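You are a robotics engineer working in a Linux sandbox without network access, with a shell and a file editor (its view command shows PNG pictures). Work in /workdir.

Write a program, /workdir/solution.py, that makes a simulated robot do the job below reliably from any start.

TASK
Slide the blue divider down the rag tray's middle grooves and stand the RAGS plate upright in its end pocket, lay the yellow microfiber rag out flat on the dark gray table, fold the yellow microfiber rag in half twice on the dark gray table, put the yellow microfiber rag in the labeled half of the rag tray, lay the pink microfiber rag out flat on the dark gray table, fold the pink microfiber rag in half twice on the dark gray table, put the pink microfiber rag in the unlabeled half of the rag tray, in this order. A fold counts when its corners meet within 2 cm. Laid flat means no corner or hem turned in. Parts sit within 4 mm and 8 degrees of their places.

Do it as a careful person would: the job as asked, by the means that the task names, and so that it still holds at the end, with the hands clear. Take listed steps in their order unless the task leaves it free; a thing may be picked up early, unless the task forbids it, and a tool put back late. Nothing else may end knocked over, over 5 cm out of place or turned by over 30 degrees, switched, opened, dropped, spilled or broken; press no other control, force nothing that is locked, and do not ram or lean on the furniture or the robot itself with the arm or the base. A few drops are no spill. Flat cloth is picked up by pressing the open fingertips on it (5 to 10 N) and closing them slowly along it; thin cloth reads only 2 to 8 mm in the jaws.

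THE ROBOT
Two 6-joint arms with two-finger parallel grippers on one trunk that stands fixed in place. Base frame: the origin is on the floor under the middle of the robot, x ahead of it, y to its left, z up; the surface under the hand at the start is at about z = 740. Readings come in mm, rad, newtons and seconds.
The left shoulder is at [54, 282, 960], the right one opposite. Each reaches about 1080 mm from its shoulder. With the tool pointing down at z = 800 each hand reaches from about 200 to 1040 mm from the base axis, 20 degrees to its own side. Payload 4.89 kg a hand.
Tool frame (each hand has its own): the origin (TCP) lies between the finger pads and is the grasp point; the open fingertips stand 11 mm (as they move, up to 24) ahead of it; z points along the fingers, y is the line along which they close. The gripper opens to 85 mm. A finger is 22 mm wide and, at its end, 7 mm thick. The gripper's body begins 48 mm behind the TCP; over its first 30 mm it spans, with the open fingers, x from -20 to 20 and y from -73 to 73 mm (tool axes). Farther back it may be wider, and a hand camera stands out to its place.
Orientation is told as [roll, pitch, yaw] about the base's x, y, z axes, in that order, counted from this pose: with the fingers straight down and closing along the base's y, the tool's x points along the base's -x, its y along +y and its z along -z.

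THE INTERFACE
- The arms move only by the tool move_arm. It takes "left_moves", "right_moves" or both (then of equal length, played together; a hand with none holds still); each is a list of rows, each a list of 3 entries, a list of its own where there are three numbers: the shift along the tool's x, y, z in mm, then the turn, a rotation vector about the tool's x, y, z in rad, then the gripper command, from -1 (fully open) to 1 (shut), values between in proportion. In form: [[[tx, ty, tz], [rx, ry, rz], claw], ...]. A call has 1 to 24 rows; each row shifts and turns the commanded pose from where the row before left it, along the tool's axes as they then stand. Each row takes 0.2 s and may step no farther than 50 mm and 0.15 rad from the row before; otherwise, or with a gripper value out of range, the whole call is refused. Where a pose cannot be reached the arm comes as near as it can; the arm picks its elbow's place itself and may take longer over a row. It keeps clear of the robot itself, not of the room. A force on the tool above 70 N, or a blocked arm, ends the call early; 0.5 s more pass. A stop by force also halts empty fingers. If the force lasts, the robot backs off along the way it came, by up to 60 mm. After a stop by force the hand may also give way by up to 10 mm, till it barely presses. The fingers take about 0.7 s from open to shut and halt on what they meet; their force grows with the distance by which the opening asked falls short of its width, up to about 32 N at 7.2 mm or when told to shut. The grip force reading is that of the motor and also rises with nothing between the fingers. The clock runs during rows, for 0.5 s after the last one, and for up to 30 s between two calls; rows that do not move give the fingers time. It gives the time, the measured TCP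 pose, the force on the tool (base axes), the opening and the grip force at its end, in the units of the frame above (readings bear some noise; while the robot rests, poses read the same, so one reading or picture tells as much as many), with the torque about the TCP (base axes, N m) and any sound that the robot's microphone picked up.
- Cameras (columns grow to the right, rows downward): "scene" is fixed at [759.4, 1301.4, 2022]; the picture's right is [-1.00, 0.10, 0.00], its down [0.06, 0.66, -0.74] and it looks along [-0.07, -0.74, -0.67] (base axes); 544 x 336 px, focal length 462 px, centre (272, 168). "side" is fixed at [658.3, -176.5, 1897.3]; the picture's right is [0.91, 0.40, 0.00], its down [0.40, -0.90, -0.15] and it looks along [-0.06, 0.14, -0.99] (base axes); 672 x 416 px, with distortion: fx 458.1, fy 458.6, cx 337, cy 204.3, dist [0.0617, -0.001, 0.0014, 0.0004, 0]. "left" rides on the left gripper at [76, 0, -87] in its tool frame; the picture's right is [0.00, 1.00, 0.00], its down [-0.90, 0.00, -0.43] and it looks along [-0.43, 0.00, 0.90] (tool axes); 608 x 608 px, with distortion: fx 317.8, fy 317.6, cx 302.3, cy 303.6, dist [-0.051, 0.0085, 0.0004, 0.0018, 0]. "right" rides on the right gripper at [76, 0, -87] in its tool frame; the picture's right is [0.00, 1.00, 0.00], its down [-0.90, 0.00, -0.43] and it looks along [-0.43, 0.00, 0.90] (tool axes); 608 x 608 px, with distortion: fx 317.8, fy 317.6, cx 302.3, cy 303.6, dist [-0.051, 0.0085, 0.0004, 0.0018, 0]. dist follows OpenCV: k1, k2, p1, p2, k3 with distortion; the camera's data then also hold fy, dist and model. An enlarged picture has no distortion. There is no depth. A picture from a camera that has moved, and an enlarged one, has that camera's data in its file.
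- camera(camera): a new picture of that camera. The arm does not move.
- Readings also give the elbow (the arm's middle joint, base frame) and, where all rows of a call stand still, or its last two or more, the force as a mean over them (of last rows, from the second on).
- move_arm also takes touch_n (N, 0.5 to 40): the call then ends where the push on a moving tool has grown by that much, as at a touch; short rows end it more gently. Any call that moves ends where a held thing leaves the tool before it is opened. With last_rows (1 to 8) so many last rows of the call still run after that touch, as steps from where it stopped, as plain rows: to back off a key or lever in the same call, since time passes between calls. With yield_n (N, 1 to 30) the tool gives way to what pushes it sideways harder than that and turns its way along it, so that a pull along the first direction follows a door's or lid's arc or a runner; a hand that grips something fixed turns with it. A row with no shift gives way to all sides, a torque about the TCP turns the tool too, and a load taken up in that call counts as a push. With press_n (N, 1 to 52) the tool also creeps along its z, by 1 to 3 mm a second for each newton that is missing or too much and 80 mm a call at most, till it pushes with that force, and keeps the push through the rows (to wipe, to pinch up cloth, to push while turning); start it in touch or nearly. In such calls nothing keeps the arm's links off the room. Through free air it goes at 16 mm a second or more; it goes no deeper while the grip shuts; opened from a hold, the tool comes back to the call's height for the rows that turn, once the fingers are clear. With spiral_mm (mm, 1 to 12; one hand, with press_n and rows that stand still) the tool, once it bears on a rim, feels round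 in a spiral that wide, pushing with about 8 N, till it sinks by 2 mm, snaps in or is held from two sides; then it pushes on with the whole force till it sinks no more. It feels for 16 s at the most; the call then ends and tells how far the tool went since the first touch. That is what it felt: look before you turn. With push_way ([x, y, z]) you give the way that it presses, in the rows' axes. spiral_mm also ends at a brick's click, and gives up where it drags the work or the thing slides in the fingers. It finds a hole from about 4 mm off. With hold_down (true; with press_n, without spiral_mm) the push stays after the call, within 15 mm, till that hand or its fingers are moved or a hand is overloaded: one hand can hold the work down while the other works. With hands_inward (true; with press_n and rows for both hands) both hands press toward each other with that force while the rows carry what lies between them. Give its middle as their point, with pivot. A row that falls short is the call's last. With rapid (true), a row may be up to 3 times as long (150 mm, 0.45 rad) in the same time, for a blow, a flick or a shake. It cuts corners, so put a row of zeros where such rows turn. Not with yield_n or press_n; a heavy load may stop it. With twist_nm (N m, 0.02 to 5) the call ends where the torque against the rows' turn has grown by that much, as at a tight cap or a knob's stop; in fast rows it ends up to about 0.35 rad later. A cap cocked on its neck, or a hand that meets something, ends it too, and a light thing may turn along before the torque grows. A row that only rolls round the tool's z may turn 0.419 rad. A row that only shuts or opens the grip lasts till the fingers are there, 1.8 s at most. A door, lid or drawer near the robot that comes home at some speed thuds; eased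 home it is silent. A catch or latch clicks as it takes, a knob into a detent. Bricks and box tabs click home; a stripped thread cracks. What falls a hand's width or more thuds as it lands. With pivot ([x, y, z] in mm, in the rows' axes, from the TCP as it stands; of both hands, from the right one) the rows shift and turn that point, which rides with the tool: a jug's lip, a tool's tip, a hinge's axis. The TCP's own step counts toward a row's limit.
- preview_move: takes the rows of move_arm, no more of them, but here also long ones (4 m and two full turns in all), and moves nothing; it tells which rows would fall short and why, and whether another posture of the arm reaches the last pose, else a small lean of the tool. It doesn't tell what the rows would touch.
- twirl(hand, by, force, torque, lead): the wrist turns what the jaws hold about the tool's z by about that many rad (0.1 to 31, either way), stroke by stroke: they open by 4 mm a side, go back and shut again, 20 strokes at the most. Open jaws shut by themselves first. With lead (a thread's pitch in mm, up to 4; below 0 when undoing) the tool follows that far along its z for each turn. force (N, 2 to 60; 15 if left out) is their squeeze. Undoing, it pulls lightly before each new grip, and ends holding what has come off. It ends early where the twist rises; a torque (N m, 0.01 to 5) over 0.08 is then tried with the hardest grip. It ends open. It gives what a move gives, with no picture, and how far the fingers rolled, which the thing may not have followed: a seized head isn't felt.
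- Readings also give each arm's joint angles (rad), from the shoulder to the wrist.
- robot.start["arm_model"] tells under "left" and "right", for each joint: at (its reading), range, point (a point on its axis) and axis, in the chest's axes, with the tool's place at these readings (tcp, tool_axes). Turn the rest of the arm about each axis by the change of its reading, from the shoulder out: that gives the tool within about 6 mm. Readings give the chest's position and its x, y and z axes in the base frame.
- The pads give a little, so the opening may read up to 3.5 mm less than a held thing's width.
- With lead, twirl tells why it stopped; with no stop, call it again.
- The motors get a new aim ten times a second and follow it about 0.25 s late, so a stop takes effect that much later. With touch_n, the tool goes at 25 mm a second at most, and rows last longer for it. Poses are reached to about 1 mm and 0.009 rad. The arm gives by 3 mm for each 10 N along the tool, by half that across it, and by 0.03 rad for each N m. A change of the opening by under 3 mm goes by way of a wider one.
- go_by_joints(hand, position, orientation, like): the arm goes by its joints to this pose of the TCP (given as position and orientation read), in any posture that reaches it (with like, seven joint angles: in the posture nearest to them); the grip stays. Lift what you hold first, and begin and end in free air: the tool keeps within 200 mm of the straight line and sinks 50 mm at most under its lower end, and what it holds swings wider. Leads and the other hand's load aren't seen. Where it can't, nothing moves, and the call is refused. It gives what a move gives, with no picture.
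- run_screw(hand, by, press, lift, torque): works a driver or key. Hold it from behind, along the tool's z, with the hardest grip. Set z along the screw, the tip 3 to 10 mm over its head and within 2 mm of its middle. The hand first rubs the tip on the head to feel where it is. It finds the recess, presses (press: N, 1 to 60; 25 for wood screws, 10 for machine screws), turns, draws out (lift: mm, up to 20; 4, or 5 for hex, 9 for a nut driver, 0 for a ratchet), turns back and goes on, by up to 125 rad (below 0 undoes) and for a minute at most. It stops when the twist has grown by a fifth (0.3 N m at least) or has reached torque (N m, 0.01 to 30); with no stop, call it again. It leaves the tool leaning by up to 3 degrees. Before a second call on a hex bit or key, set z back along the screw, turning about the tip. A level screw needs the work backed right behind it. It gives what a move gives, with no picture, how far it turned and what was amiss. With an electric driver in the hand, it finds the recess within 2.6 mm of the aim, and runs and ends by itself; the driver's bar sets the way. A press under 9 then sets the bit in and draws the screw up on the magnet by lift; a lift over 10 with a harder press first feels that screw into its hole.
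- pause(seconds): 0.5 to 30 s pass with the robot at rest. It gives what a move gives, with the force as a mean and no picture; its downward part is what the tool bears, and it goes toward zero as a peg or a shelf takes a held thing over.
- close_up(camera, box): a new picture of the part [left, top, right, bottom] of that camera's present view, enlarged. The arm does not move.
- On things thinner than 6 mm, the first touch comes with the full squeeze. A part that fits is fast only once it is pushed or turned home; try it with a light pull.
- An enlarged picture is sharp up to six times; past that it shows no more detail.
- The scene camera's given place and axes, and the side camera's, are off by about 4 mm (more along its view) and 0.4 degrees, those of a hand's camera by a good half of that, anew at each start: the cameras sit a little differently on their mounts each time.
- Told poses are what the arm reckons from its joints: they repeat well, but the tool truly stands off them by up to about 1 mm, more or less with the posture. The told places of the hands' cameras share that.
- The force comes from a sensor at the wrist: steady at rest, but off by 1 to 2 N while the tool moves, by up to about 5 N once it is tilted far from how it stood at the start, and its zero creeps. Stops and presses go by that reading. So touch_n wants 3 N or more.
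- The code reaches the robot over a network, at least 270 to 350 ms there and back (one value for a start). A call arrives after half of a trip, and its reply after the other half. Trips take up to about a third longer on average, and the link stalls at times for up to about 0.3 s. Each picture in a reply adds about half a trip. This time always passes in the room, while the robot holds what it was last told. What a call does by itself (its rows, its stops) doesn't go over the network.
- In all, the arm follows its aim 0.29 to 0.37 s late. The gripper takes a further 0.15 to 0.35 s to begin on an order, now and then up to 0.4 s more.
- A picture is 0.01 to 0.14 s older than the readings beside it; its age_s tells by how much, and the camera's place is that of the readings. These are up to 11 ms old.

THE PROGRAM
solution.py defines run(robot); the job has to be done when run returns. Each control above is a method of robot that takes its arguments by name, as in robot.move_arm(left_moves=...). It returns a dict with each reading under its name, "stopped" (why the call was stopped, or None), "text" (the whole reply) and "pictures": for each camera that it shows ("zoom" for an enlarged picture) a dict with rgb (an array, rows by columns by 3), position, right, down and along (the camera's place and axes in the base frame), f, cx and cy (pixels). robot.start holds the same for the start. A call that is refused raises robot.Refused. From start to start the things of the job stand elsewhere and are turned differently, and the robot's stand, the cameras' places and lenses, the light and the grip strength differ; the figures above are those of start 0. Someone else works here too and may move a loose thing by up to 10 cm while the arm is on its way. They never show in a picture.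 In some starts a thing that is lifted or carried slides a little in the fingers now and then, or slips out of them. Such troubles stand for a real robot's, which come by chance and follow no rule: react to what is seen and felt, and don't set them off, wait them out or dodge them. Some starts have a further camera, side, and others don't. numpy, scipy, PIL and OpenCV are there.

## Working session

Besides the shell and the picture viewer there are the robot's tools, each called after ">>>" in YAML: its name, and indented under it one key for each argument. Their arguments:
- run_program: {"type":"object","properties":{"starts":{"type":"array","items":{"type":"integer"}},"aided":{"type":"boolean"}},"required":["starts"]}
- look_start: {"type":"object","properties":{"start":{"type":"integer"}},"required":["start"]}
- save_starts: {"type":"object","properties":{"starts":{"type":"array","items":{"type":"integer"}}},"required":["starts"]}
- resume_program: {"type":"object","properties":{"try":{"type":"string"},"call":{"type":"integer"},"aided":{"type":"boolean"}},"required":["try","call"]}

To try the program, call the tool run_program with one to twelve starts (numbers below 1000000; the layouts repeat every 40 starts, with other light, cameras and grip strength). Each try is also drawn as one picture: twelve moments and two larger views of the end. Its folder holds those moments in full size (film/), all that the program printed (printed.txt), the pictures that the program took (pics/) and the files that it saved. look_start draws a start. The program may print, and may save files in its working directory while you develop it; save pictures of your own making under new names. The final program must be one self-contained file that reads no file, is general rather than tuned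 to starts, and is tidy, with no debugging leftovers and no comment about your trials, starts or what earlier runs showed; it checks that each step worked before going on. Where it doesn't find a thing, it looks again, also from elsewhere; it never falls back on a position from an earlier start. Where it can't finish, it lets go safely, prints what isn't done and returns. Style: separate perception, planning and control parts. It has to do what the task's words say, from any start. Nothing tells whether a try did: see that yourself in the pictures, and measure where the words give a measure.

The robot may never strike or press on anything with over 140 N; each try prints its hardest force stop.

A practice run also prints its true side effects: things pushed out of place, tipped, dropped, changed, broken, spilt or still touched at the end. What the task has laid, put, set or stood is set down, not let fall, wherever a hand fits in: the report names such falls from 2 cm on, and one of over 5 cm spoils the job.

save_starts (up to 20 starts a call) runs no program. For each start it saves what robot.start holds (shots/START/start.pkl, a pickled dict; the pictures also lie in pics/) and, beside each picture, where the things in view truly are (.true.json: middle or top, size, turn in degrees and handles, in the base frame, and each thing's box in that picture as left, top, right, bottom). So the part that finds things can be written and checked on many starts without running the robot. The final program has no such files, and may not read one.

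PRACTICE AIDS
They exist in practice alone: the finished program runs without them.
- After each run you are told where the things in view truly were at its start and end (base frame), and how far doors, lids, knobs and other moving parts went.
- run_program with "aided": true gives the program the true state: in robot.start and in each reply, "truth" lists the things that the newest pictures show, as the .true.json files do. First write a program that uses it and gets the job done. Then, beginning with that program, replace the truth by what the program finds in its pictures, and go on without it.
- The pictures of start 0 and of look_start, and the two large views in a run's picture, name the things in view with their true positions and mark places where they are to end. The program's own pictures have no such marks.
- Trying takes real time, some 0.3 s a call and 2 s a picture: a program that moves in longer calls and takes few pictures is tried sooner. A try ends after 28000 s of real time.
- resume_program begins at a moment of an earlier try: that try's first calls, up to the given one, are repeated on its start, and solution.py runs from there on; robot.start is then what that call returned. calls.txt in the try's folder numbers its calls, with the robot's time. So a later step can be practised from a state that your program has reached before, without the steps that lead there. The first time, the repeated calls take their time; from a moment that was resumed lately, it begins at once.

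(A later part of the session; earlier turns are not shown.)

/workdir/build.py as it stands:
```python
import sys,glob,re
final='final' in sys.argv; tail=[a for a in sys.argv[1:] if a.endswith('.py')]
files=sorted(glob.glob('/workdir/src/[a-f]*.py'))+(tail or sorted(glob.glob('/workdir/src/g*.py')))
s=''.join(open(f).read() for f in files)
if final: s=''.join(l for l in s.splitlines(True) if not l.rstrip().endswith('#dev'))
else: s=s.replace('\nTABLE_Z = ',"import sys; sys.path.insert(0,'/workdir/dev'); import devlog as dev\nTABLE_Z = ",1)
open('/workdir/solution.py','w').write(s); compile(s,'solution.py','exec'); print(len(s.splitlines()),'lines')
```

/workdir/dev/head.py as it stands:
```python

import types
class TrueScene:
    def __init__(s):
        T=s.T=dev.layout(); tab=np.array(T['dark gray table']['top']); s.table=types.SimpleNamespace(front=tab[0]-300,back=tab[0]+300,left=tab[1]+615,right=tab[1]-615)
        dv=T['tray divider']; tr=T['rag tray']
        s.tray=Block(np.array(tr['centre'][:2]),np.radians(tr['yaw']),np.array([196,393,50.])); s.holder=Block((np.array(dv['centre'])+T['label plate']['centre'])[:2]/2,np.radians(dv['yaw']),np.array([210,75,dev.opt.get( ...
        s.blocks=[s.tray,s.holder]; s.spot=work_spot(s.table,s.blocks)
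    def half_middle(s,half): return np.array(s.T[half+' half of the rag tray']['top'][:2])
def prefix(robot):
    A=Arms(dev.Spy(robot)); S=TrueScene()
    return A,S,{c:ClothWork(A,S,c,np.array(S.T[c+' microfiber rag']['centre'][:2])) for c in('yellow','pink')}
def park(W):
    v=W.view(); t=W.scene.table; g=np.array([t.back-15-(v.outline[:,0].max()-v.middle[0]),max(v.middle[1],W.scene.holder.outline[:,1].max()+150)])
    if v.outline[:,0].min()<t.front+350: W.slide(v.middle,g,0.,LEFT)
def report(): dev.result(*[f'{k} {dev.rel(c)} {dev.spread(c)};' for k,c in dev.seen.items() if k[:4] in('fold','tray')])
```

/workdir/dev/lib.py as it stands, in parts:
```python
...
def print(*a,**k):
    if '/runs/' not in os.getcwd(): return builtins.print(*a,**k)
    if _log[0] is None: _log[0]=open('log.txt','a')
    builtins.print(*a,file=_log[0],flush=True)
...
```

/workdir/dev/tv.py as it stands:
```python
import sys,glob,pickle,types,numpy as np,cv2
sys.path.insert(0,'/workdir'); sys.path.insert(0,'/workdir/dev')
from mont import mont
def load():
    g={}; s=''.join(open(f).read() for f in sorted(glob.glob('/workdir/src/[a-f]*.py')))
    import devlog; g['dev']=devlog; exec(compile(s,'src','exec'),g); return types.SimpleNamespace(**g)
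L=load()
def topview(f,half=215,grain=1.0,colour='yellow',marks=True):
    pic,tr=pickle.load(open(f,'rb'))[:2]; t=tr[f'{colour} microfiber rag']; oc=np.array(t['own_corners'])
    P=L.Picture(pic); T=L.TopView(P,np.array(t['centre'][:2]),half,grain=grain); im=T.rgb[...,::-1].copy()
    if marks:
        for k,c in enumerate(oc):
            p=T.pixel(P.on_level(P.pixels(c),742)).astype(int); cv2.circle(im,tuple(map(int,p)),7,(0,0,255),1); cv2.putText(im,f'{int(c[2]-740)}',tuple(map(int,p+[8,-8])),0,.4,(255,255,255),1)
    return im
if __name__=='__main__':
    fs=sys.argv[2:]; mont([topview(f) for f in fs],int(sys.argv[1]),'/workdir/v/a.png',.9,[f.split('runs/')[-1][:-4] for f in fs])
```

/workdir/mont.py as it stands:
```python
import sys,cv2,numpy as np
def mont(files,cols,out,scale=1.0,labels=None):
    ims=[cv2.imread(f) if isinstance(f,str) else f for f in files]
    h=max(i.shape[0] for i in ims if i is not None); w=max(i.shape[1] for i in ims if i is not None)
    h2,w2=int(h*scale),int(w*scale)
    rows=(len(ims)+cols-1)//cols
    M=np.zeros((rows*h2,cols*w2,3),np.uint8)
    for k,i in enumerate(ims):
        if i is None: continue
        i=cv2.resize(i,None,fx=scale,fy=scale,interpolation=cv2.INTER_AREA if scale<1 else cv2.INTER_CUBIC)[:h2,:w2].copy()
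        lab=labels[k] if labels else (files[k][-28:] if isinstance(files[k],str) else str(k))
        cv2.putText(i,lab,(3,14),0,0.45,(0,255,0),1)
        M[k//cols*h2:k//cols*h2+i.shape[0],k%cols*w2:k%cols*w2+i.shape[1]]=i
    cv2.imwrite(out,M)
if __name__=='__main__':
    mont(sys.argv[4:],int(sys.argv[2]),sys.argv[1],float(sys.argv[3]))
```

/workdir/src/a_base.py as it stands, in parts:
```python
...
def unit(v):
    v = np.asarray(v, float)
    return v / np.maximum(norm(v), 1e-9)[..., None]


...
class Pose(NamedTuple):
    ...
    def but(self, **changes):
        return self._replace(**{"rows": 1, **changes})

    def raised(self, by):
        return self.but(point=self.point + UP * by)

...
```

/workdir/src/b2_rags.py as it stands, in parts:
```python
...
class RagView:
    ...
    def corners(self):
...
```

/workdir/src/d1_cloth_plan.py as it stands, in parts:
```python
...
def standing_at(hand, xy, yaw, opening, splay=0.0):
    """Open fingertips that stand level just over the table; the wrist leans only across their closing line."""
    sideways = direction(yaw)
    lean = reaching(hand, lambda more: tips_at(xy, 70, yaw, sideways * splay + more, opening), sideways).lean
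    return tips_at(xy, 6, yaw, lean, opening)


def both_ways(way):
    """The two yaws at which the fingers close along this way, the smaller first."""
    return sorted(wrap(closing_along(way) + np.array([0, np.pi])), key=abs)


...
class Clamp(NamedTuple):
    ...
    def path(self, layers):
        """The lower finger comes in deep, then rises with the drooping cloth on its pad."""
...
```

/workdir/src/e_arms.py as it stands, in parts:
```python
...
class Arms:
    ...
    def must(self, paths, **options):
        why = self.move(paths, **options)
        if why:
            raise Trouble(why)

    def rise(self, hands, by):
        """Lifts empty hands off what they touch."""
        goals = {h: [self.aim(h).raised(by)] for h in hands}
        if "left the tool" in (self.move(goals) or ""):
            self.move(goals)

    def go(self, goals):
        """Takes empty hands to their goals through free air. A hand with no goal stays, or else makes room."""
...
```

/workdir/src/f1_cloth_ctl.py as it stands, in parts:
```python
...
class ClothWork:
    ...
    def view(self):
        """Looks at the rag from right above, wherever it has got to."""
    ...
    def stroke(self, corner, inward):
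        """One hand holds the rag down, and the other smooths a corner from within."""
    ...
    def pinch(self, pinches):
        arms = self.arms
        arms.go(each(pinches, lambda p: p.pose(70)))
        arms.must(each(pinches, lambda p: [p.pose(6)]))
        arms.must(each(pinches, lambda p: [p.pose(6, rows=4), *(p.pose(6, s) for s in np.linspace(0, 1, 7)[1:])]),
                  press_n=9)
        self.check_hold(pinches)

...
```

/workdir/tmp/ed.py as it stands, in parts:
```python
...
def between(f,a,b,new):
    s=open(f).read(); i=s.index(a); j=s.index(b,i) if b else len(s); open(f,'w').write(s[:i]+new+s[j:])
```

```bash
cd /workdir; sort tmp/results.txt | grep -E " ." | cut -c1-260; for s in 0 2 6 9 7 42 40 47 49; do grep -E "^TOP.*(layflat|run|_Y)" runs/034_start$s/log.txt | sed -n '2,5p' | cut -c1-130; done
```

```text
034_start0 fold_Y [[-6,-5,18],[4,5,-8],[6,4,-7],[-6,-5,-2]] 29; fold1 [[2,151,-2],[2,-142,-2],[0,-144,-2],[-4,134,6]] 295; tray_Y [[7,7,11],[-4,-7,-7],[-6,-4,-6],[2,4,1]] 25;
034_start2 fold_Y [[-6,2,14],[10,-8,-10],[6,8,-10],[-10,-3,7]] 30; fold1 [[-1,149,-2],[-6,-146,2],[10,-141,-2],[-3,139,2]] 295; tray_Y [[7,-6,9],[-3,9,-7],[-6,-1,-6],[2,-3,3]] 24;
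034_start3 TROUBLE stopped in row 14 (right hand): the held thing left the tool; the commanded pose is now the measured one
034_start40 TROUBLE the fingers hold nothing
034_start42 TROUBLE the rag does not come to the table's edge
034_start43 TROUBLE the fingers hold nothing
034_start46 TROUBLE the rag's corner is out of reach
034_start47 TROUBLE the rag's corner is out of reach
034_start49 TROUBLE the fingers hold nothing
034_start6 fold_Y [[1,-3,0],[4,7,-4],[6,8,-2],[-10,-13,8]] 28; fold1 [[1,151,7],[4,-141,-5],[5,-142,0],[-10,132,-3]] 293; tray_Y [[0,1,4],[-5,-6,-5],[-8,-4,-4],[13,10,5]] 26;
034_start7 TROUBLE the rag does not come to the table's edge
034_start9 fold_Y [[-7,1,14],[11,-9,-8],[2,12,0],[-5,-5,-6]] 29; fold1 [[4,148,-5],[-11,-148,-2],[3,-138,10],[3,137,-2]] 296; tray_Y [[8,0,12],[-10,2,-9],[-6,-8,1],[6,6,-3]] 27;
TOP 0 03_run_Y 0.98 755 [[412,256,749],[420,-37,742],[708,-29,741],[691,244,750]] sides [279, 293, 288, 273] max 410
TOP 0 04_toedge_Y 0.97 755 [[377,259,730],[385,-34,734],[672,-25,741],[657,247,750]] sides [280, 293, 287, 272] max 409
TOP 0 05_toedge_Y 0.96 755 [[377,259,728],[384,-34,732],[671,-25,741],[656,247,750]] sides [280, 293, 287, 272] max 408
TOP 0 06_run_Y 1.0 754 [[733,258,741],[729,-34,741],[436,-29,754],[446,253,741]] sides [287, 292, 293, 282] max 413
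TOP 2 03_run_Y 0.96 758 [[421,205,743],[415,-85,741],[681,-66,741],[699,179,741]] sides [279, 290, 266, 245] max 387
TOP 2 04_toedge_Y 0.94 754 [[381,188,718],[392,-103,724],[672,-97,741],[658,181,741]] sides [278, 291, 280, 278] max 407
TOP 2 05_toedge_Y 0.94 754 [[381,187,718],[392,-103,725],[672,-97,741],[658,181,741]] sides [278, 290, 280, 278] max 407
TOP 2 06_toedge_Y 0.94 754 [[381,187,717],[392,-103,724],[671,-97,741],[657,181,741]] sides [277, 290, 279, 278] max 406
TOP 6 03_run_Y 0.95 760 [[574,344,741],[573,51,743],[860,52,741],[843,313,741]] sides [270, 293, 287, 261] max 408
TOP 6 04_toedge_Y 0.94 758 [[538,333,715],[535,39,732],[822,52,741],[801,326,741]] sides [264, 294, 287, 274] max 400
TOP 6 05_toedge_Y 0.93 757 [[541,335,713],[534,40,729],[819,52,741],[800,326,741]] sides [260, 295, 285, 274] max 397
TOP 6 06_run_Y 0.99 765 [[876,328,765],[878,41,741],[581,56,746],[611,333,761]] sides [265, 288, 297, 279] max 401
TOP 9 03_run_Y 0.96 754 [[365,297,742],[371,4,741],[654,11,741],[642,271,741]] sides [278, 293, 283, 260] max 406
TOP 9 04_toedge_Y 0.94 754 [[333,290,717],[341,-2,727],[622,10,742],[605,276,745]] sides [273, 292, 281, 266] max 403
TOP 9 05_toedge_Y 0.93 755 [[334,291,716],[341,-1,725],[619,10,742],[604,276,746]] sides [272, 292, 278, 266] max 401
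TOP 9 06_run_Y 1.0 752 [[699,289,741],[672,-3,752],[386,21,744],[415,296,751]] sides [284, 293, 287, 276] max 412
TOP 7 03_run_Y 0.95 760 [[363,425,746],[384,133,741],[657,147,741],[638,406,741]] sides [275, 292, 273, 259] max 404
TOP 7 04_toedge_Y 0.93 751 [[331,427,718],[343,137,724],[616,145,741],[611,418,746]] sides [281, 290, 273, 273] max 401
TOP 7 05_toedge_Y 0.92 752 [[331,427,717],[345,139,719],[613,143,741],[610,418,746]] sides [280, 288, 268, 275] max 400
TOP 7 06_toedge_Y 0.92 752 [[330,427,717],[348,139,717],[612,143,741],[609,417,746]] sides [280, 288, 265, 274] max 400
TOP 42 03_run_Y 0.98 752 [[412,184,744],[424,-107,741],[697,-100,741],[700,177,741]] sides [288, 291, 273, 277] max 402
TOP 42 04_toedge_Y 0.95 750 [[377,187,727],[391,-104,729],[667,-100,741],[666,177,741]] sides [289, 291, 276, 277] max 408
TOP 42 05_toedge_Y 0.95 750 [[379,185,722],[390,-104,728],[667,-100,741],[664,178,741]] sides [285, 289, 277, 278] max 405
TOP 42 06_toedge_Y 0.95 750 [[379,185,721],[390,-105,728],[667,-100,741],[664,178,741]] sides [285, 290, 277, 278] max 405
TOP 40 03_run_Y 0.97 760 [[410,250,750],[422,-44,742],[707,-18,741],[685,239,749]] sides [275, 294, 286, 258] max 400
TOP 40 04_toedge_Y 0.94 753 [[379,261,724],[385,-31,730],[669,-19,741],[650,248,750]] sides [272, 292, 284, 267] max 403
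TOP 40 05_toedge_Y 0.92 753 [[379,263,720],[385,-29,725],[666,-19,741],[646,250,750]] sides [268, 292, 281, 269] max 402
TOP 40 06_spreadfrom_Y 0.75 787 [[435,289,750],[474,92,741],[682,14,741],[699,282,741]] sides [264, 201, 222, 268] max 369
TOP 47 03_run_Y 0.97 760 [[366,431,747],[377,139,741],[657,147,741],[638,406,741]] sides [273, 292, 280, 259] max 406
TOP 47 04_toedge_Y 0.95 751 [[326,426,731],[342,136,729],[619,143,741],[616,418,746]] sides [290, 290, 277, 275] max 407
TOP 47 05_toedge_Y 0.95 751 [[326,425,727],[341,135,727],[619,143,741],[615,417,746]] sides [289, 290, 278, 274] max 406
TOP 47 06_toedge_Y 0.95 751 [[326,425,727],[341,135,726],[618,143,741],[615,417,746]] sides [289, 290, 277, 274] max 406
TOP 49 03_run_Y 0.98 758 [[370,321,743],[359,27,741],[644,10,745],[648,288,741]] sides [279, 294, 285, 278] max 414
TOP 49 04_toedge_Y 0.95 754 [[332,293,719],[342,1,730],[622,8,745],[610,292,742]] sides [278, 292, 280, 284] max 407
TOP 49 05_toedge_Y 0.95 754 [[332,293,718],[343,1,729],[622,8,745],[610,292,742]] sides [279, 292, 279, 284] max 407
TOP 49 06_spreadfrom_Y 0.32 776 [[379,32,741],[393,-37,751],[496,70,746],[431,-17,750]] sides [72, 71, 148, 108] max 148
```

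```bash
cd /workdir; python3 - <<'EOF'
import sys,glob; sys.path.insert(0,'dev'); from tv import *
ims=[];nm=[]
for s in (0,2,6,9):
    fs=sorted(glob.glob(f'runs/034_start{s}/*_Y.pkl'))
    sel=[f for f in fs if 'toedge' not in f][1:]
    print(s,[f.split('/')[-1] for f in sel])
    for f in sel[:5]: ims.append(topview(f,half=175 if 'run' in f or len(ims)%5==2 else 110,grain=1.0 if 'run' in f or len(ims)%5==2 else 110/175)); nm.append(f[9:-4])
mont(ims,5,'v/a.png',1,nm)
EOF
```

```text
0 ['03_run_Y.pkl', '06_run_Y.pkl', '08_fold_Y.pkl', '10_fold_Y.pkl', '12_tray_Y.pkl']
2 ['03_run_Y.pkl', '08_run_Y.pkl', '10_fold_Y.pkl', '12_fold_Y.pkl', '14_tray_Y.pkl']
6 ['03_run_Y.pkl', '06_run_Y.pkl', '08_fold_Y.pkl', '10_fold_Y.pkl', '12_tray_Y.pkl']
9 ['03_run_Y.pkl', '06_run_Y.pkl', '08_fold_Y.pkl', '10_fold_Y.pkl', '12_tray_Y.pkl']
```

View /workdir/v/a.png

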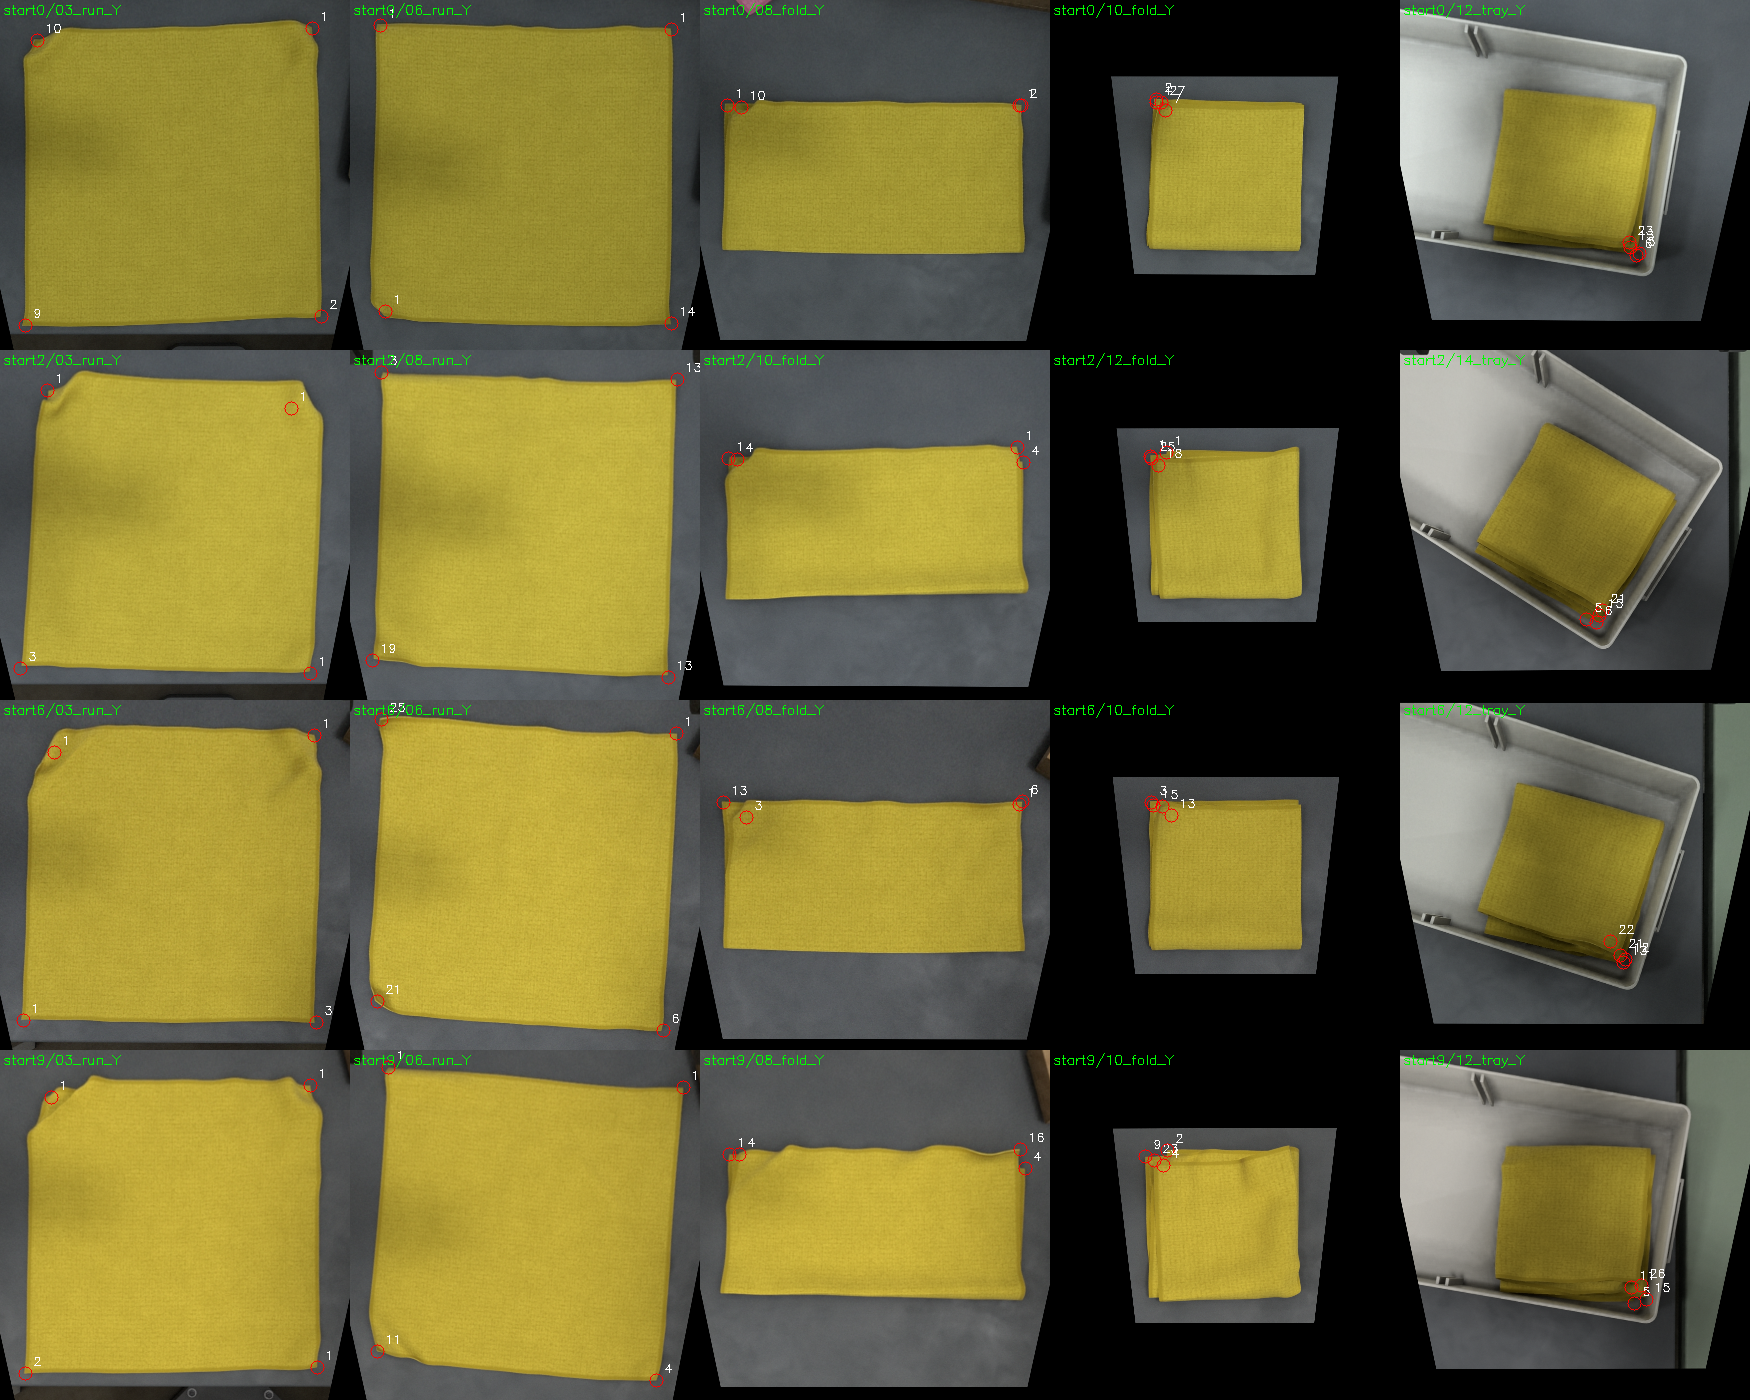

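```bash
cd /workdir; grep -A9 -E "^to_edge" runs/034_start40/log.txt | grep -E "stroke" | cut -c1-230; grep stroke runs/034_start40/log.txt | tail -7 | cut -c1-230; grep -E -A1 "^to_edge" runs/034_start42/log.txt | cut -c1-100; grep -E "pinch|spread_by" runs/034_start3/log.txt | cut -c1-220; python3 dev/tv.py 4 runs/034_start4{0,3,9}/*spreadfrom*.pkl runs/034_start42/06*.pkl
```

```text
[67.2 #38] stroke:934 n=7 l [483, 152, 839] F[0.0, 0.1, -0.1] w39.7 r [625, 14, 842] F[0.2, 0.0, -0.3] w0.0
[68.5 #39] stroke:935 n=2 l [483, 152, 769] F[-0.3, -0.4, 0.1] w39.7 r [625, 14, 770] F[0.5, -0.1, 0.0] w0.0
[70.5 #40] stroke:936 n=5 press_n hold_down l [484, 151, 764] F[-3.0, 1.0, 14.1] w40.9
[72.4 #41] stroke:937 n=5 press_n r [626, 14, 765] F[-0.3, -1.6, 3.4] w0.0
[75.2 #42] stroke:939 n=9 press_n r [677, -37, 766] F[-2.6, 2.4, 4.4] w0.0
[76.5 #43] stroke:940 n=2 l [484, 151, 829] F[-0.5, 0.5, -0.5] w39.7 r [678, -38, 833] F[-0.2, -0.6, -0.9] w0.0
[78.6 #44] stroke:934 n=5 l [621, 213, 840] F[0.1, 0.3, -0.6] w0.0 r [480, 74, 840] F[0.9, -0.5, -0.7] w40.3
[79.9 #45] stroke:935 n=2 r [480, 75, 769] F[0.0, 0.4, 0.0] w40.3 l [620, 214, 770] F[0.2, 0.3, -0.2] w0.0
[78.6 #44] stroke:934 n=5 l [621, 213, 840] F[0.1, 0.3, -0.6] w0.0 r [480, 74, 840] F[0.9, -0.5, -0.7] w40.3
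[79.9 #45] stroke:935 n=2 r [480, 75, 769] F[0.0, 0.4, 0.0] w40.3 l [620, 214, 770] F[0.2, 0.3, -0.2] w0.0
[82.5 #46] stroke:936 n=5 press_n hold_down r [480, 74, 764] F[-1.7, -1.2, 13.7] w40.9
[85.6 #47] stroke:937 n=5 press_n l [621, 214, 765] F[-0.2, 0.4, 3.2] w0.0
[88.4 #48] stroke:939 n=9 press_n l [671, 264, 765] F[-4.7, -4.9, 3.1] w0.0
[90.0 #49] stroke:940 n=2 l [672, 266, 831] F[0.3, 0.3, -0.4] w0.0 r [480, 74, 825] F[0.5, 0.0, -1.2] w39.7 stopped in row 2 (right hand): the held thing left the tool; the commanded pose is now the measured one
[91.2 #50] stroke:940 n=1 l [672, 265, 835] F[-0.2, 0.7, 0.1] w0.0 r [481, 75, 829] F[-0.3, -0.6, -0.5] w40.0
to_edge [[  46.5 -149.9]
 [  34.   143.5]] -0.01
--
to_edge [[   8.1 -147.9]
 [  -5.1  148.5]] -0.0
--
to_edge [[   8.3 -148.5]
 [  -7.1  146.7]] -0.0
--
to_edge [[   8.2 -148.4]
 [  -7.5  146.6]] -0.0
--
to_edge [[   8.4 -148.5]
 [  -7.3  145.8]] -0.01
[27.6 #12] pinch:944 n=6 l [676, 264, 831] F[0.2, -0.1, -0.1] w50.0 r [594, 105, 834] F[0.7, 0.1, -0.3] w49.6
[29.0 #13] pinch:945 n=2 l [676, 262, 767] F[0.6, 0.2, -0.5] w50.0 r [595, 104, 769] F[0.3, 0.2, 0.0] w49.6
[33.2 #14] pinch:946 n=10 press_n l [666, 241, 765] F[-1.7, 0.2, 12.4] w2.4 r [613, 123, 768] F[-1.3, -2.3, 9.6] w2.0
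[36.6 #15] spread_by_corners:985 n=15 l [590, 298, 1015] F[0.4, 0.1, -1.1] w2.4 r [575, 144, 1015] F[0.8, 0.2, -0.2] w0.0 stopped in row 14 (right hand): the held thing left the tool; the commanded pose is now the measur
```

View /workdir/v/a.png

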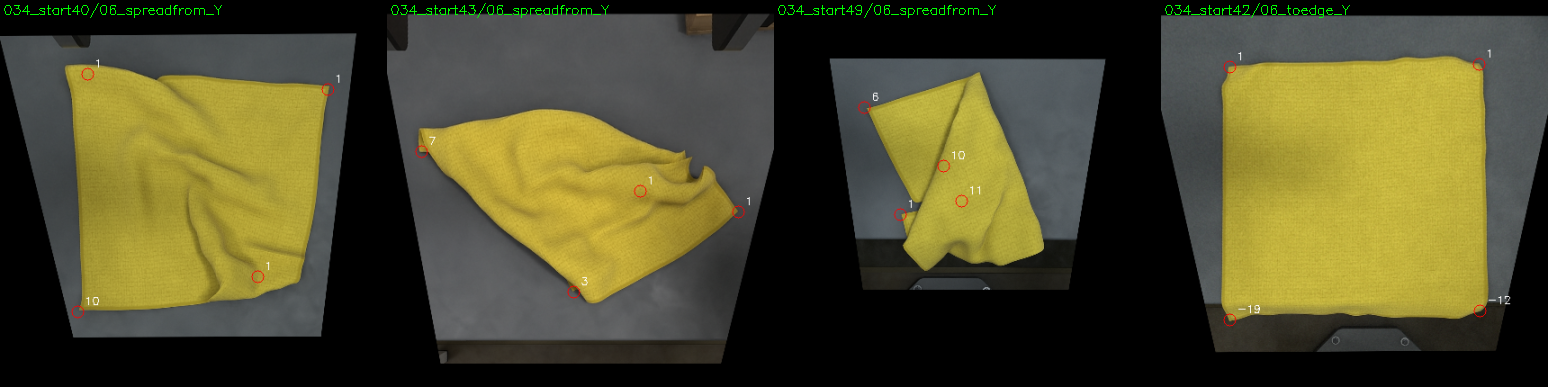

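```bash
cd /workdir; grep -nE "^TOP|spread_from|fold:" runs/034_start6/log.txt | cut -c1-120 | sed -n '4,30p'; python3 - <<'EOF'
import sys; sys.path.insert(0,'tmp'); from ed import *
between('src/f1_cloth_ctl.py','    def stroke(self','    def pinch(self','')
between('src/f1_cloth_ctl.py',"        if dev.opt.get('iron')",'        grips = {h: (np.array','')
between('src/d1_cloth_plan.py','\n\ndef plan_stroke',None,'')
EOF
ls runs | awk -F_ '{print $1}' | uniq -c | tr '\n' ' '
```

```text
29:TOP 6 04_toedge_Y 0.94 758 [[538,333,715],[535,39,732],[822,52,741],[801,326,741]] sides [264, 294, 287, 274] max 400
38:TOP 6 05_toedge_Y 0.93 757 [[541,335,713],[534,40,729],[819,52,741],[800,326,741]] sides [260, 295, 285, 274] max 397
44:[76.6 #40] spread_from_edge:1004 n=10 r [606, 64, 1087] F[0.7, 1.0, 0.8] w1.9 l [610, 301, 1085] F[-0.2, -1.2, -0.6] 
47:[83.3 #42] spread_from_edge:1007 n=18 l [850, 309, 777] F[-0.3, -0.6, -0.7] w2.9 r [844, 58, 779] F[0.4, 1.1, 0.7] w1
48:[86.4 #43] spread_from_edge:1009 n=10 l [900, 308, 831] F[-0.2, -0.7, -0.6] w26.4 r [886, 59, 834] F[0.8, 1.4, 1.2] w
50:TOP 6 06_run_Y 0.99 765 [[876,328,765],[878,41,741],[581,56,746],[611,333,761]] sides [265, 288, 297, 279] max 401
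60:TOP 6 07_toedge_Y 0.96 765 [[806,329,765],[826,45,741],[531,41,734],[535,317,754]] sides [271, 285, 295, 276] max 399
66:[114.8 #57] fold:1039 n=20 r [797, 64, 781] F[0.8, -0.4, 1.1] w9.6 l [800, 308, 777] F[-0.2, -0.5, 0.1] w1.9
67:[117.7 #58] fold:1041 n=10 r [839, 65, 835] F[0.7, 0.7, 0.3] w26.4 l [844, 308, 832] F[0.7, -0.3, -0.7] w25.9
69:TOP 6 08_fold_Y 0.51 755 [[819,332,753],[822,40,741],[823,39,746],[808,313,743]] sides [24, 292, 5, 274] max 293
80:TOP 6 09_toedge_Y 0.49 755 [[530,260,748],[820,263,741],[822,263,746],[551,247,743]] sides [25, 290, 5, 271] max 292
86:[150.4 #73] fold:1039 n=19 l [788, 190, 781] F[0.9, -1.1, 0.9] w2.4
87:[153.3 #74] fold:1041 n=10 l [829, 190, 837] F[0.5, -0.4, -0.3] w26.4
89:TOP 6 10_fold_Y 0.26 760 [[817,252,745],[820,262,741],[822,263,743],[806,242,753]] sides [16, 11, 3, 28] max 28
100:TOP 6 11_toedge_Y 0.26 756 [[527,102,745],[525,102,723],[521,102,729],[544,103,751]] sides [18, 22, 7, 31] max 33
109:TOP 6 12_tray_Y 0.27 766 [[672,-581,761],[667,-588,752],[664,-586,753],[685,-572,762]] sides [15, 12, 3, 26] max 26
      1 002       4 003      12 004       8 005       8 006      12 007      12 008      12 009       1 010      12 011       1 012       1 013       1 014       1 015       1 016       1 017       1 018       1 019       1 020       1 021       1 022       1 023       1 024       4 025       1 026       1 027      12 028      12 029       1 030       1 031       1 032      12 033      12 034 
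```

```bash
cd /workdir; cat > dev/t_a.py <<'EOF'
def press(A,c,mid,hand,force,rows,inside=8):
    inward=unit(mid-c); yaw=both_ways(inward)[0]
    p=standing_at(hand,c+inward*inside,yaw,0)
    A.go({hand:p.raised(60)}); A.must({hand:[p.raised(2)]},speed=100); A.must({hand:[p.but(rows=rows)]},press_n=force); A.rise([hand],50)
def run(robot):
    A,S,W=prefix(robot); W=W['yellow']; W.middle=np.array([730,190.])
    v=W.view(); c=dev.corners()[:,:2]; mid=c.mean(0)
    for k in (0,3): press(A,c[k],mid,'left',10,5)
    press(A,c[2],mid,'right',10,5)
    v=W.view(); c=dev.corners()[:,:2]
    for k in (0,3): press(A,c[k],mid,'left',30,20,18)
    v=W.view()
    A.robot.pause(seconds=10); v=W.view()
EOF
cat dev/head.py dev/t_a.py > tmp/t.py; python3 build.py tmp/t.py
```

```text
1079 lines
```

>>> resume_program:
  try: "034_start6"
  call: 43
  aided: true

```text
start 6: the program ran to its end; ended at 153 s after 33 calls; force stops 0; side effects: none; picture: runs/035_start6/film.png
truly, at the start (base frame, mm): rag tray middle [792.0, -442.0, 765.0], turned -18.0 degrees; tray divider middle [850.0, -96.0, 775.0], turned -122.0 degrees; label plate middle [813.0, -73.0, 775.0], turned -122.0 degrees; yellow microfiber rag middle [725.0, 274.0, 767.0], its own corners [[769.0, 344.0, 741.0], [685.0, 264.0, 746.0], [668.0, 153.0, 741.0], [768.0, 310.0, 741.0]], 26% lying open; dark gray table top [850.0, -55.0, 740.0], turned -90.0 degrees; labeled half of the rag tray top [764.0, -529.0, 743.0], turned -18.0 degrees; pink microfiber rag middle [923.0, 236.0, 764.0], its own corners [[948.0, 333.0, 741.0], [936.0, 232.0, 741.0], [1002.0, 152.0, 741.0], [837.0, 180.0, 743.0]], 23% lying open; unlabeled half of the rag tray top [822.0, -346.0, 743.0], turned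 -18.0 degrees; divider holder middle [832.0, -84.0, 754.0], turned -122.0 degrees
truly, at the end (base frame, mm): rag tray middle [792.0, -442.0, 765.0], turned -18.0 degrees; tray divider middle [850.0, -96.0, 775.0], turned -122.0 degrees; label plate middle [813.0, -73.0, 775.0], turned -122.0 degrees; yellow microfiber rag middle [736.0, 193.0, 741.0], its own corners [[886.0, 331.0, 753.0], [878.0, 41.0, 741.0], [581.0, 56.0, 746.0], [612.0, 333.0, 756.0]], 99% lying open; dark gray table top [850.0, -55.0, 740.0], turned -90.0 degrees; labeled half of the rag tray top [764.0, -529.0, 743.0], turned -18.0 degrees; pink microfiber rag middle [1047.0, 239.0, 754.0], its own corners [[1020.0, 331.0, 741.0], [1061.0, 232.0, 741.0], [1119.0, 144.0, 741.0], [954.0, 185.0, 742.0]], 24% lying open; unlabeled half of the rag tray top [822.0, -346.0, 743.0], turned -18.0 degrees; divider holder middle [832.0, -84.0, 754.0], turned -122.0 degrees
```

```bash
cd /workdir; d=$(ls -d runs/035*); grep TOP $d/log.txt | cut -c1-130; python3 dev/tv.py 4 $d/*.pkl
```

```text
TOP 6 01_run_Y 0.99 765 [[876,328,765],[878,41,741],[581,56,746],[611,333,761]] sides [265, 288, 297, 279] max 401
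TOP 6 02_run_Y 0.99 756 [[885,331,754],[878,41,741],[581,56,746],[612,333,756]] sides [273, 290, 297, 278] max 410
TOP 6 03_run_Y 0.99 756 [[886,331,753],[878,41,741],[581,56,746],[612,333,756]] sides [274, 290, 297, 278] max 410
TOP 6 04_run_Y 0.99 756 [[886,331,753],[878,41,741],[581,56,746],[612,333,756]] sides [274, 290, 297, 278] max 410
```

View /workdir/v/a.png

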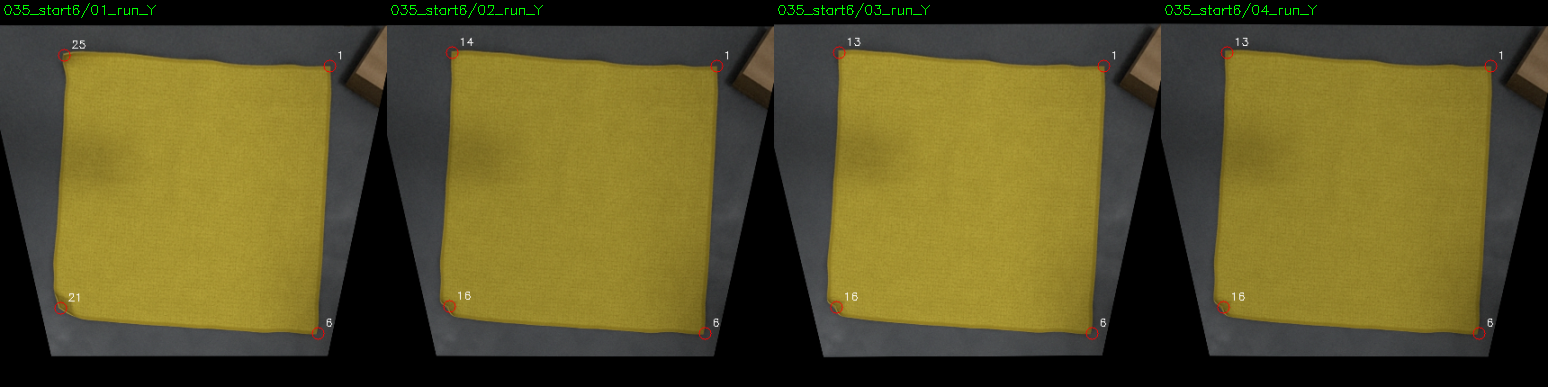

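```bash
cd /workdir; for r in 004 005 006 007 008 009 011 029; do echo "== $r: $(ls -d runs/${r}_* | sed 's/.*start//' | tr '\n' ' ')"; f=$(ls -d runs/${r}_* | head -1); ls $f | grep pkl | tr '\n' ' ' | cut -c1-200; echo; done; tail -42 runs/029_start*/solution.py | tail -42 | cut -c1-220
```

```text
== 004: 0 1 10 11 2 3 4 5 6 7 8 9 
t0_a.pkl t0_b.pkl t1_a.pkl t1_b.pkl t2_a.pkl t2_b.pkl t3_a.pkl t3_b.pkl 

== 005: 0 1 10 11 2 3 5 9 
a.pkl b.pkl c.pkl d.pkl e.pkl f.pkl g.pkl h.pkl 

== 006: 0 1 10 16 2 3 5 9 
a.pkl b.pkl c.pkl 

== 007: 0 1 2 3 40 41 42 43 80 81 82 83 
a.pkl d.pkl e.pkl f.pkl g.pkl h.pkl 

== 008: 0 120 122 129 2 40 42 49 80 82 89 9 
a.pkl d.pkl e.pkl y1l.pkl y1r.pkl y2l.pkl y2r.pkl z1l.pkl z1r.pkl z2l.pkl z2r.pkl 

== 009: 0 120 122 129 2 40 42 45 5 80 82 89 
a.pkl d.pkl e.pkl f.pkl g.pkl h.pkl i.pkl j.pkl 

== 011: 0 10 11 2 40 42 45 49 5 50 51 9 
01_a.pkl 02_p.pkl 03_q.pkl 04_p.pkl 05_q.pkl 06_flat.pkl 07_hang.pkl 08_fold1.pkl 09_hang.pkl 10_fold2.pkl 11_carry.pkl 12_tray.pkl 

== 029: 1 121 127 13 133 41 47 53 7 81 87 93 
01_park_P.pkl 02_p0_Y.pkl 03_p1_Y.pkl 04_edge_Y.pkl 
tail: option used in invalid context -- 4
```

```bash
cd /workdir; tail -n 30 runs/029_start1/solution.py | cut -c1-200; python3 dev/tv.py 4 $(for s in 1 41 81 121 7 47 87 127 13 53 93 133; do ls runs/029_start$s/03_*.pkl; done)
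```

```text
    def __init__(s):
        T=s.T=dev.layout(); tab=np.array(T['dark gray table']['top']); s.front=tab[0]-289; s.back=s.front+578; s.left=tab[1]+605; s.right=tab[1]-605
        dv=T['tray divider']; s.holder=rectangle((np.array(dv['centre'])+T['label plate']['centre'])/2,np.radians(dv['yaw']),210,75)
        s.tray=rectangle(np.array(T['rag tray']['centre']),np.radians(T['rag tray']['yaw']),196,393)
    def free_y(s,depth,width):
        return next(y for y in np.arange(0,600,10) if min(gap_between(rectangle(np.array([s.front+depth/2,y]),0,depth,width),o) for o in(s.holder,s.tray))>10)
def prefix(robot):
    A=Arms(dev.Spy(robot)); S=TrueScene(); spot=np.array([S.front+180,S.free_y(370,360)])
    return A,S,{c:ClothWork(A,S,c,np.array(S.T[c+' microfiber rag']['centre'][:2]),spot) for c in('yellow','pink')}
def park(W):
    v=W.view('park'); g=np.array([W.scene.back-112,max(v.middle[1],W.scene.holder[:,1].max()+150)])
    if v.outline[:,0].min()<W.scene.front+350: W.slide(v.middle,g,0.,LEFT)
def one_pass(W,v):
    side=v.sides()[0]; front=W.scene.front; dev.note('side',round(side.trust,2),round(side.bulge),norm(side.chord).round(),round(v.area/294**2,2))
    if v.area>.5*294**2 and side.bulge<40 and norm(side.chord)>200:
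        swing=wrap(-np.pi/2-heading(side.chord)); grip=(side.points[25]+side.points[-26])/2; start=grip+across(unit(side.chord))*115
        W.slide(start,np.array([front+115-OVERHANG,W.spot[1]]),swing,unit(side.chord)); v=W.view('edge')
        side=next(s for s in v.sides() if max(s.points[25][0],s.points[-26][0])<front-12); W.spread_from_edge(side); return
    swing=wrap(np.pi/2-heading(side.chord)); plan=abs(swing)<1 and plan_corner_pinches(side,W.spot)
    if not plan:
        W.slide(v.middle,W.spot-[20,0],swing,LEFT); v=W.view('slid'); side=next(s for s in v.sides() if s.chord[1]>0); plan=plan_corner_pinches(side,W.spot)
    if not plan: raise Trouble('no plan')
    W.spread_by_corners(plan)
def run(robot):
    A,S,W=prefix(robot); dev.opt['pinch']=[(22,50,25,0),(42,40,0,0),(55,50,0,0),(45,40,0,14)][dev.var]
    try:
        park(W['pink']); W=W['yellow']
        for k in range(2): one_pass(W,W.view(f'p{k}'))
        W.view('p2')
    except Trouble as e: dev.note('TROUBLE',e)ls: cannot access 'runs/029_start81/03_*.pkl': No such file or directory
ls: cannot access 'runs/029_start133/03_*.pkl': No such file or directory
```

View /workdir/v/a.png

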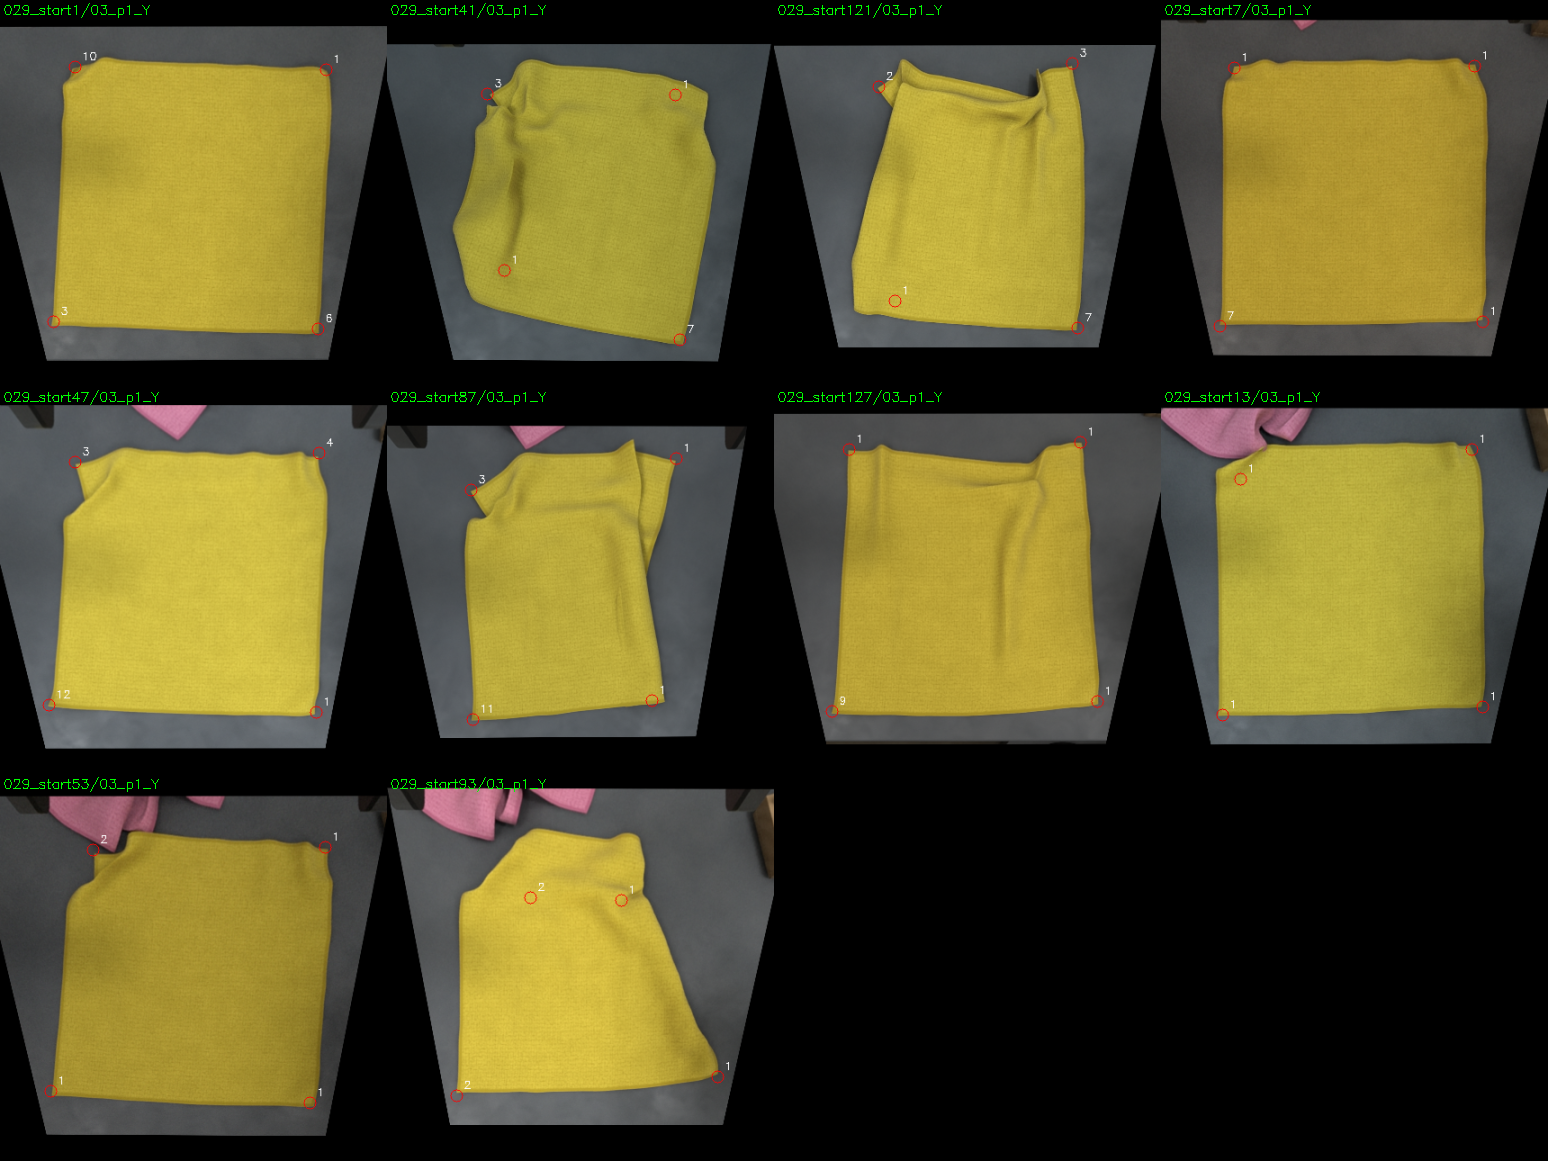

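```bash
cd /workdir; python3 dev/hv.py 6 150 $(for s in 0 1 2 3 4 6; do ls runs/028_start$s/*yellow.pkl; done; for s in 0 1 2 3 4 6 7 8 9 10 12 13; do ls runs/028_start$s/*pink.pkl; done)
```

```text
(no output)
```

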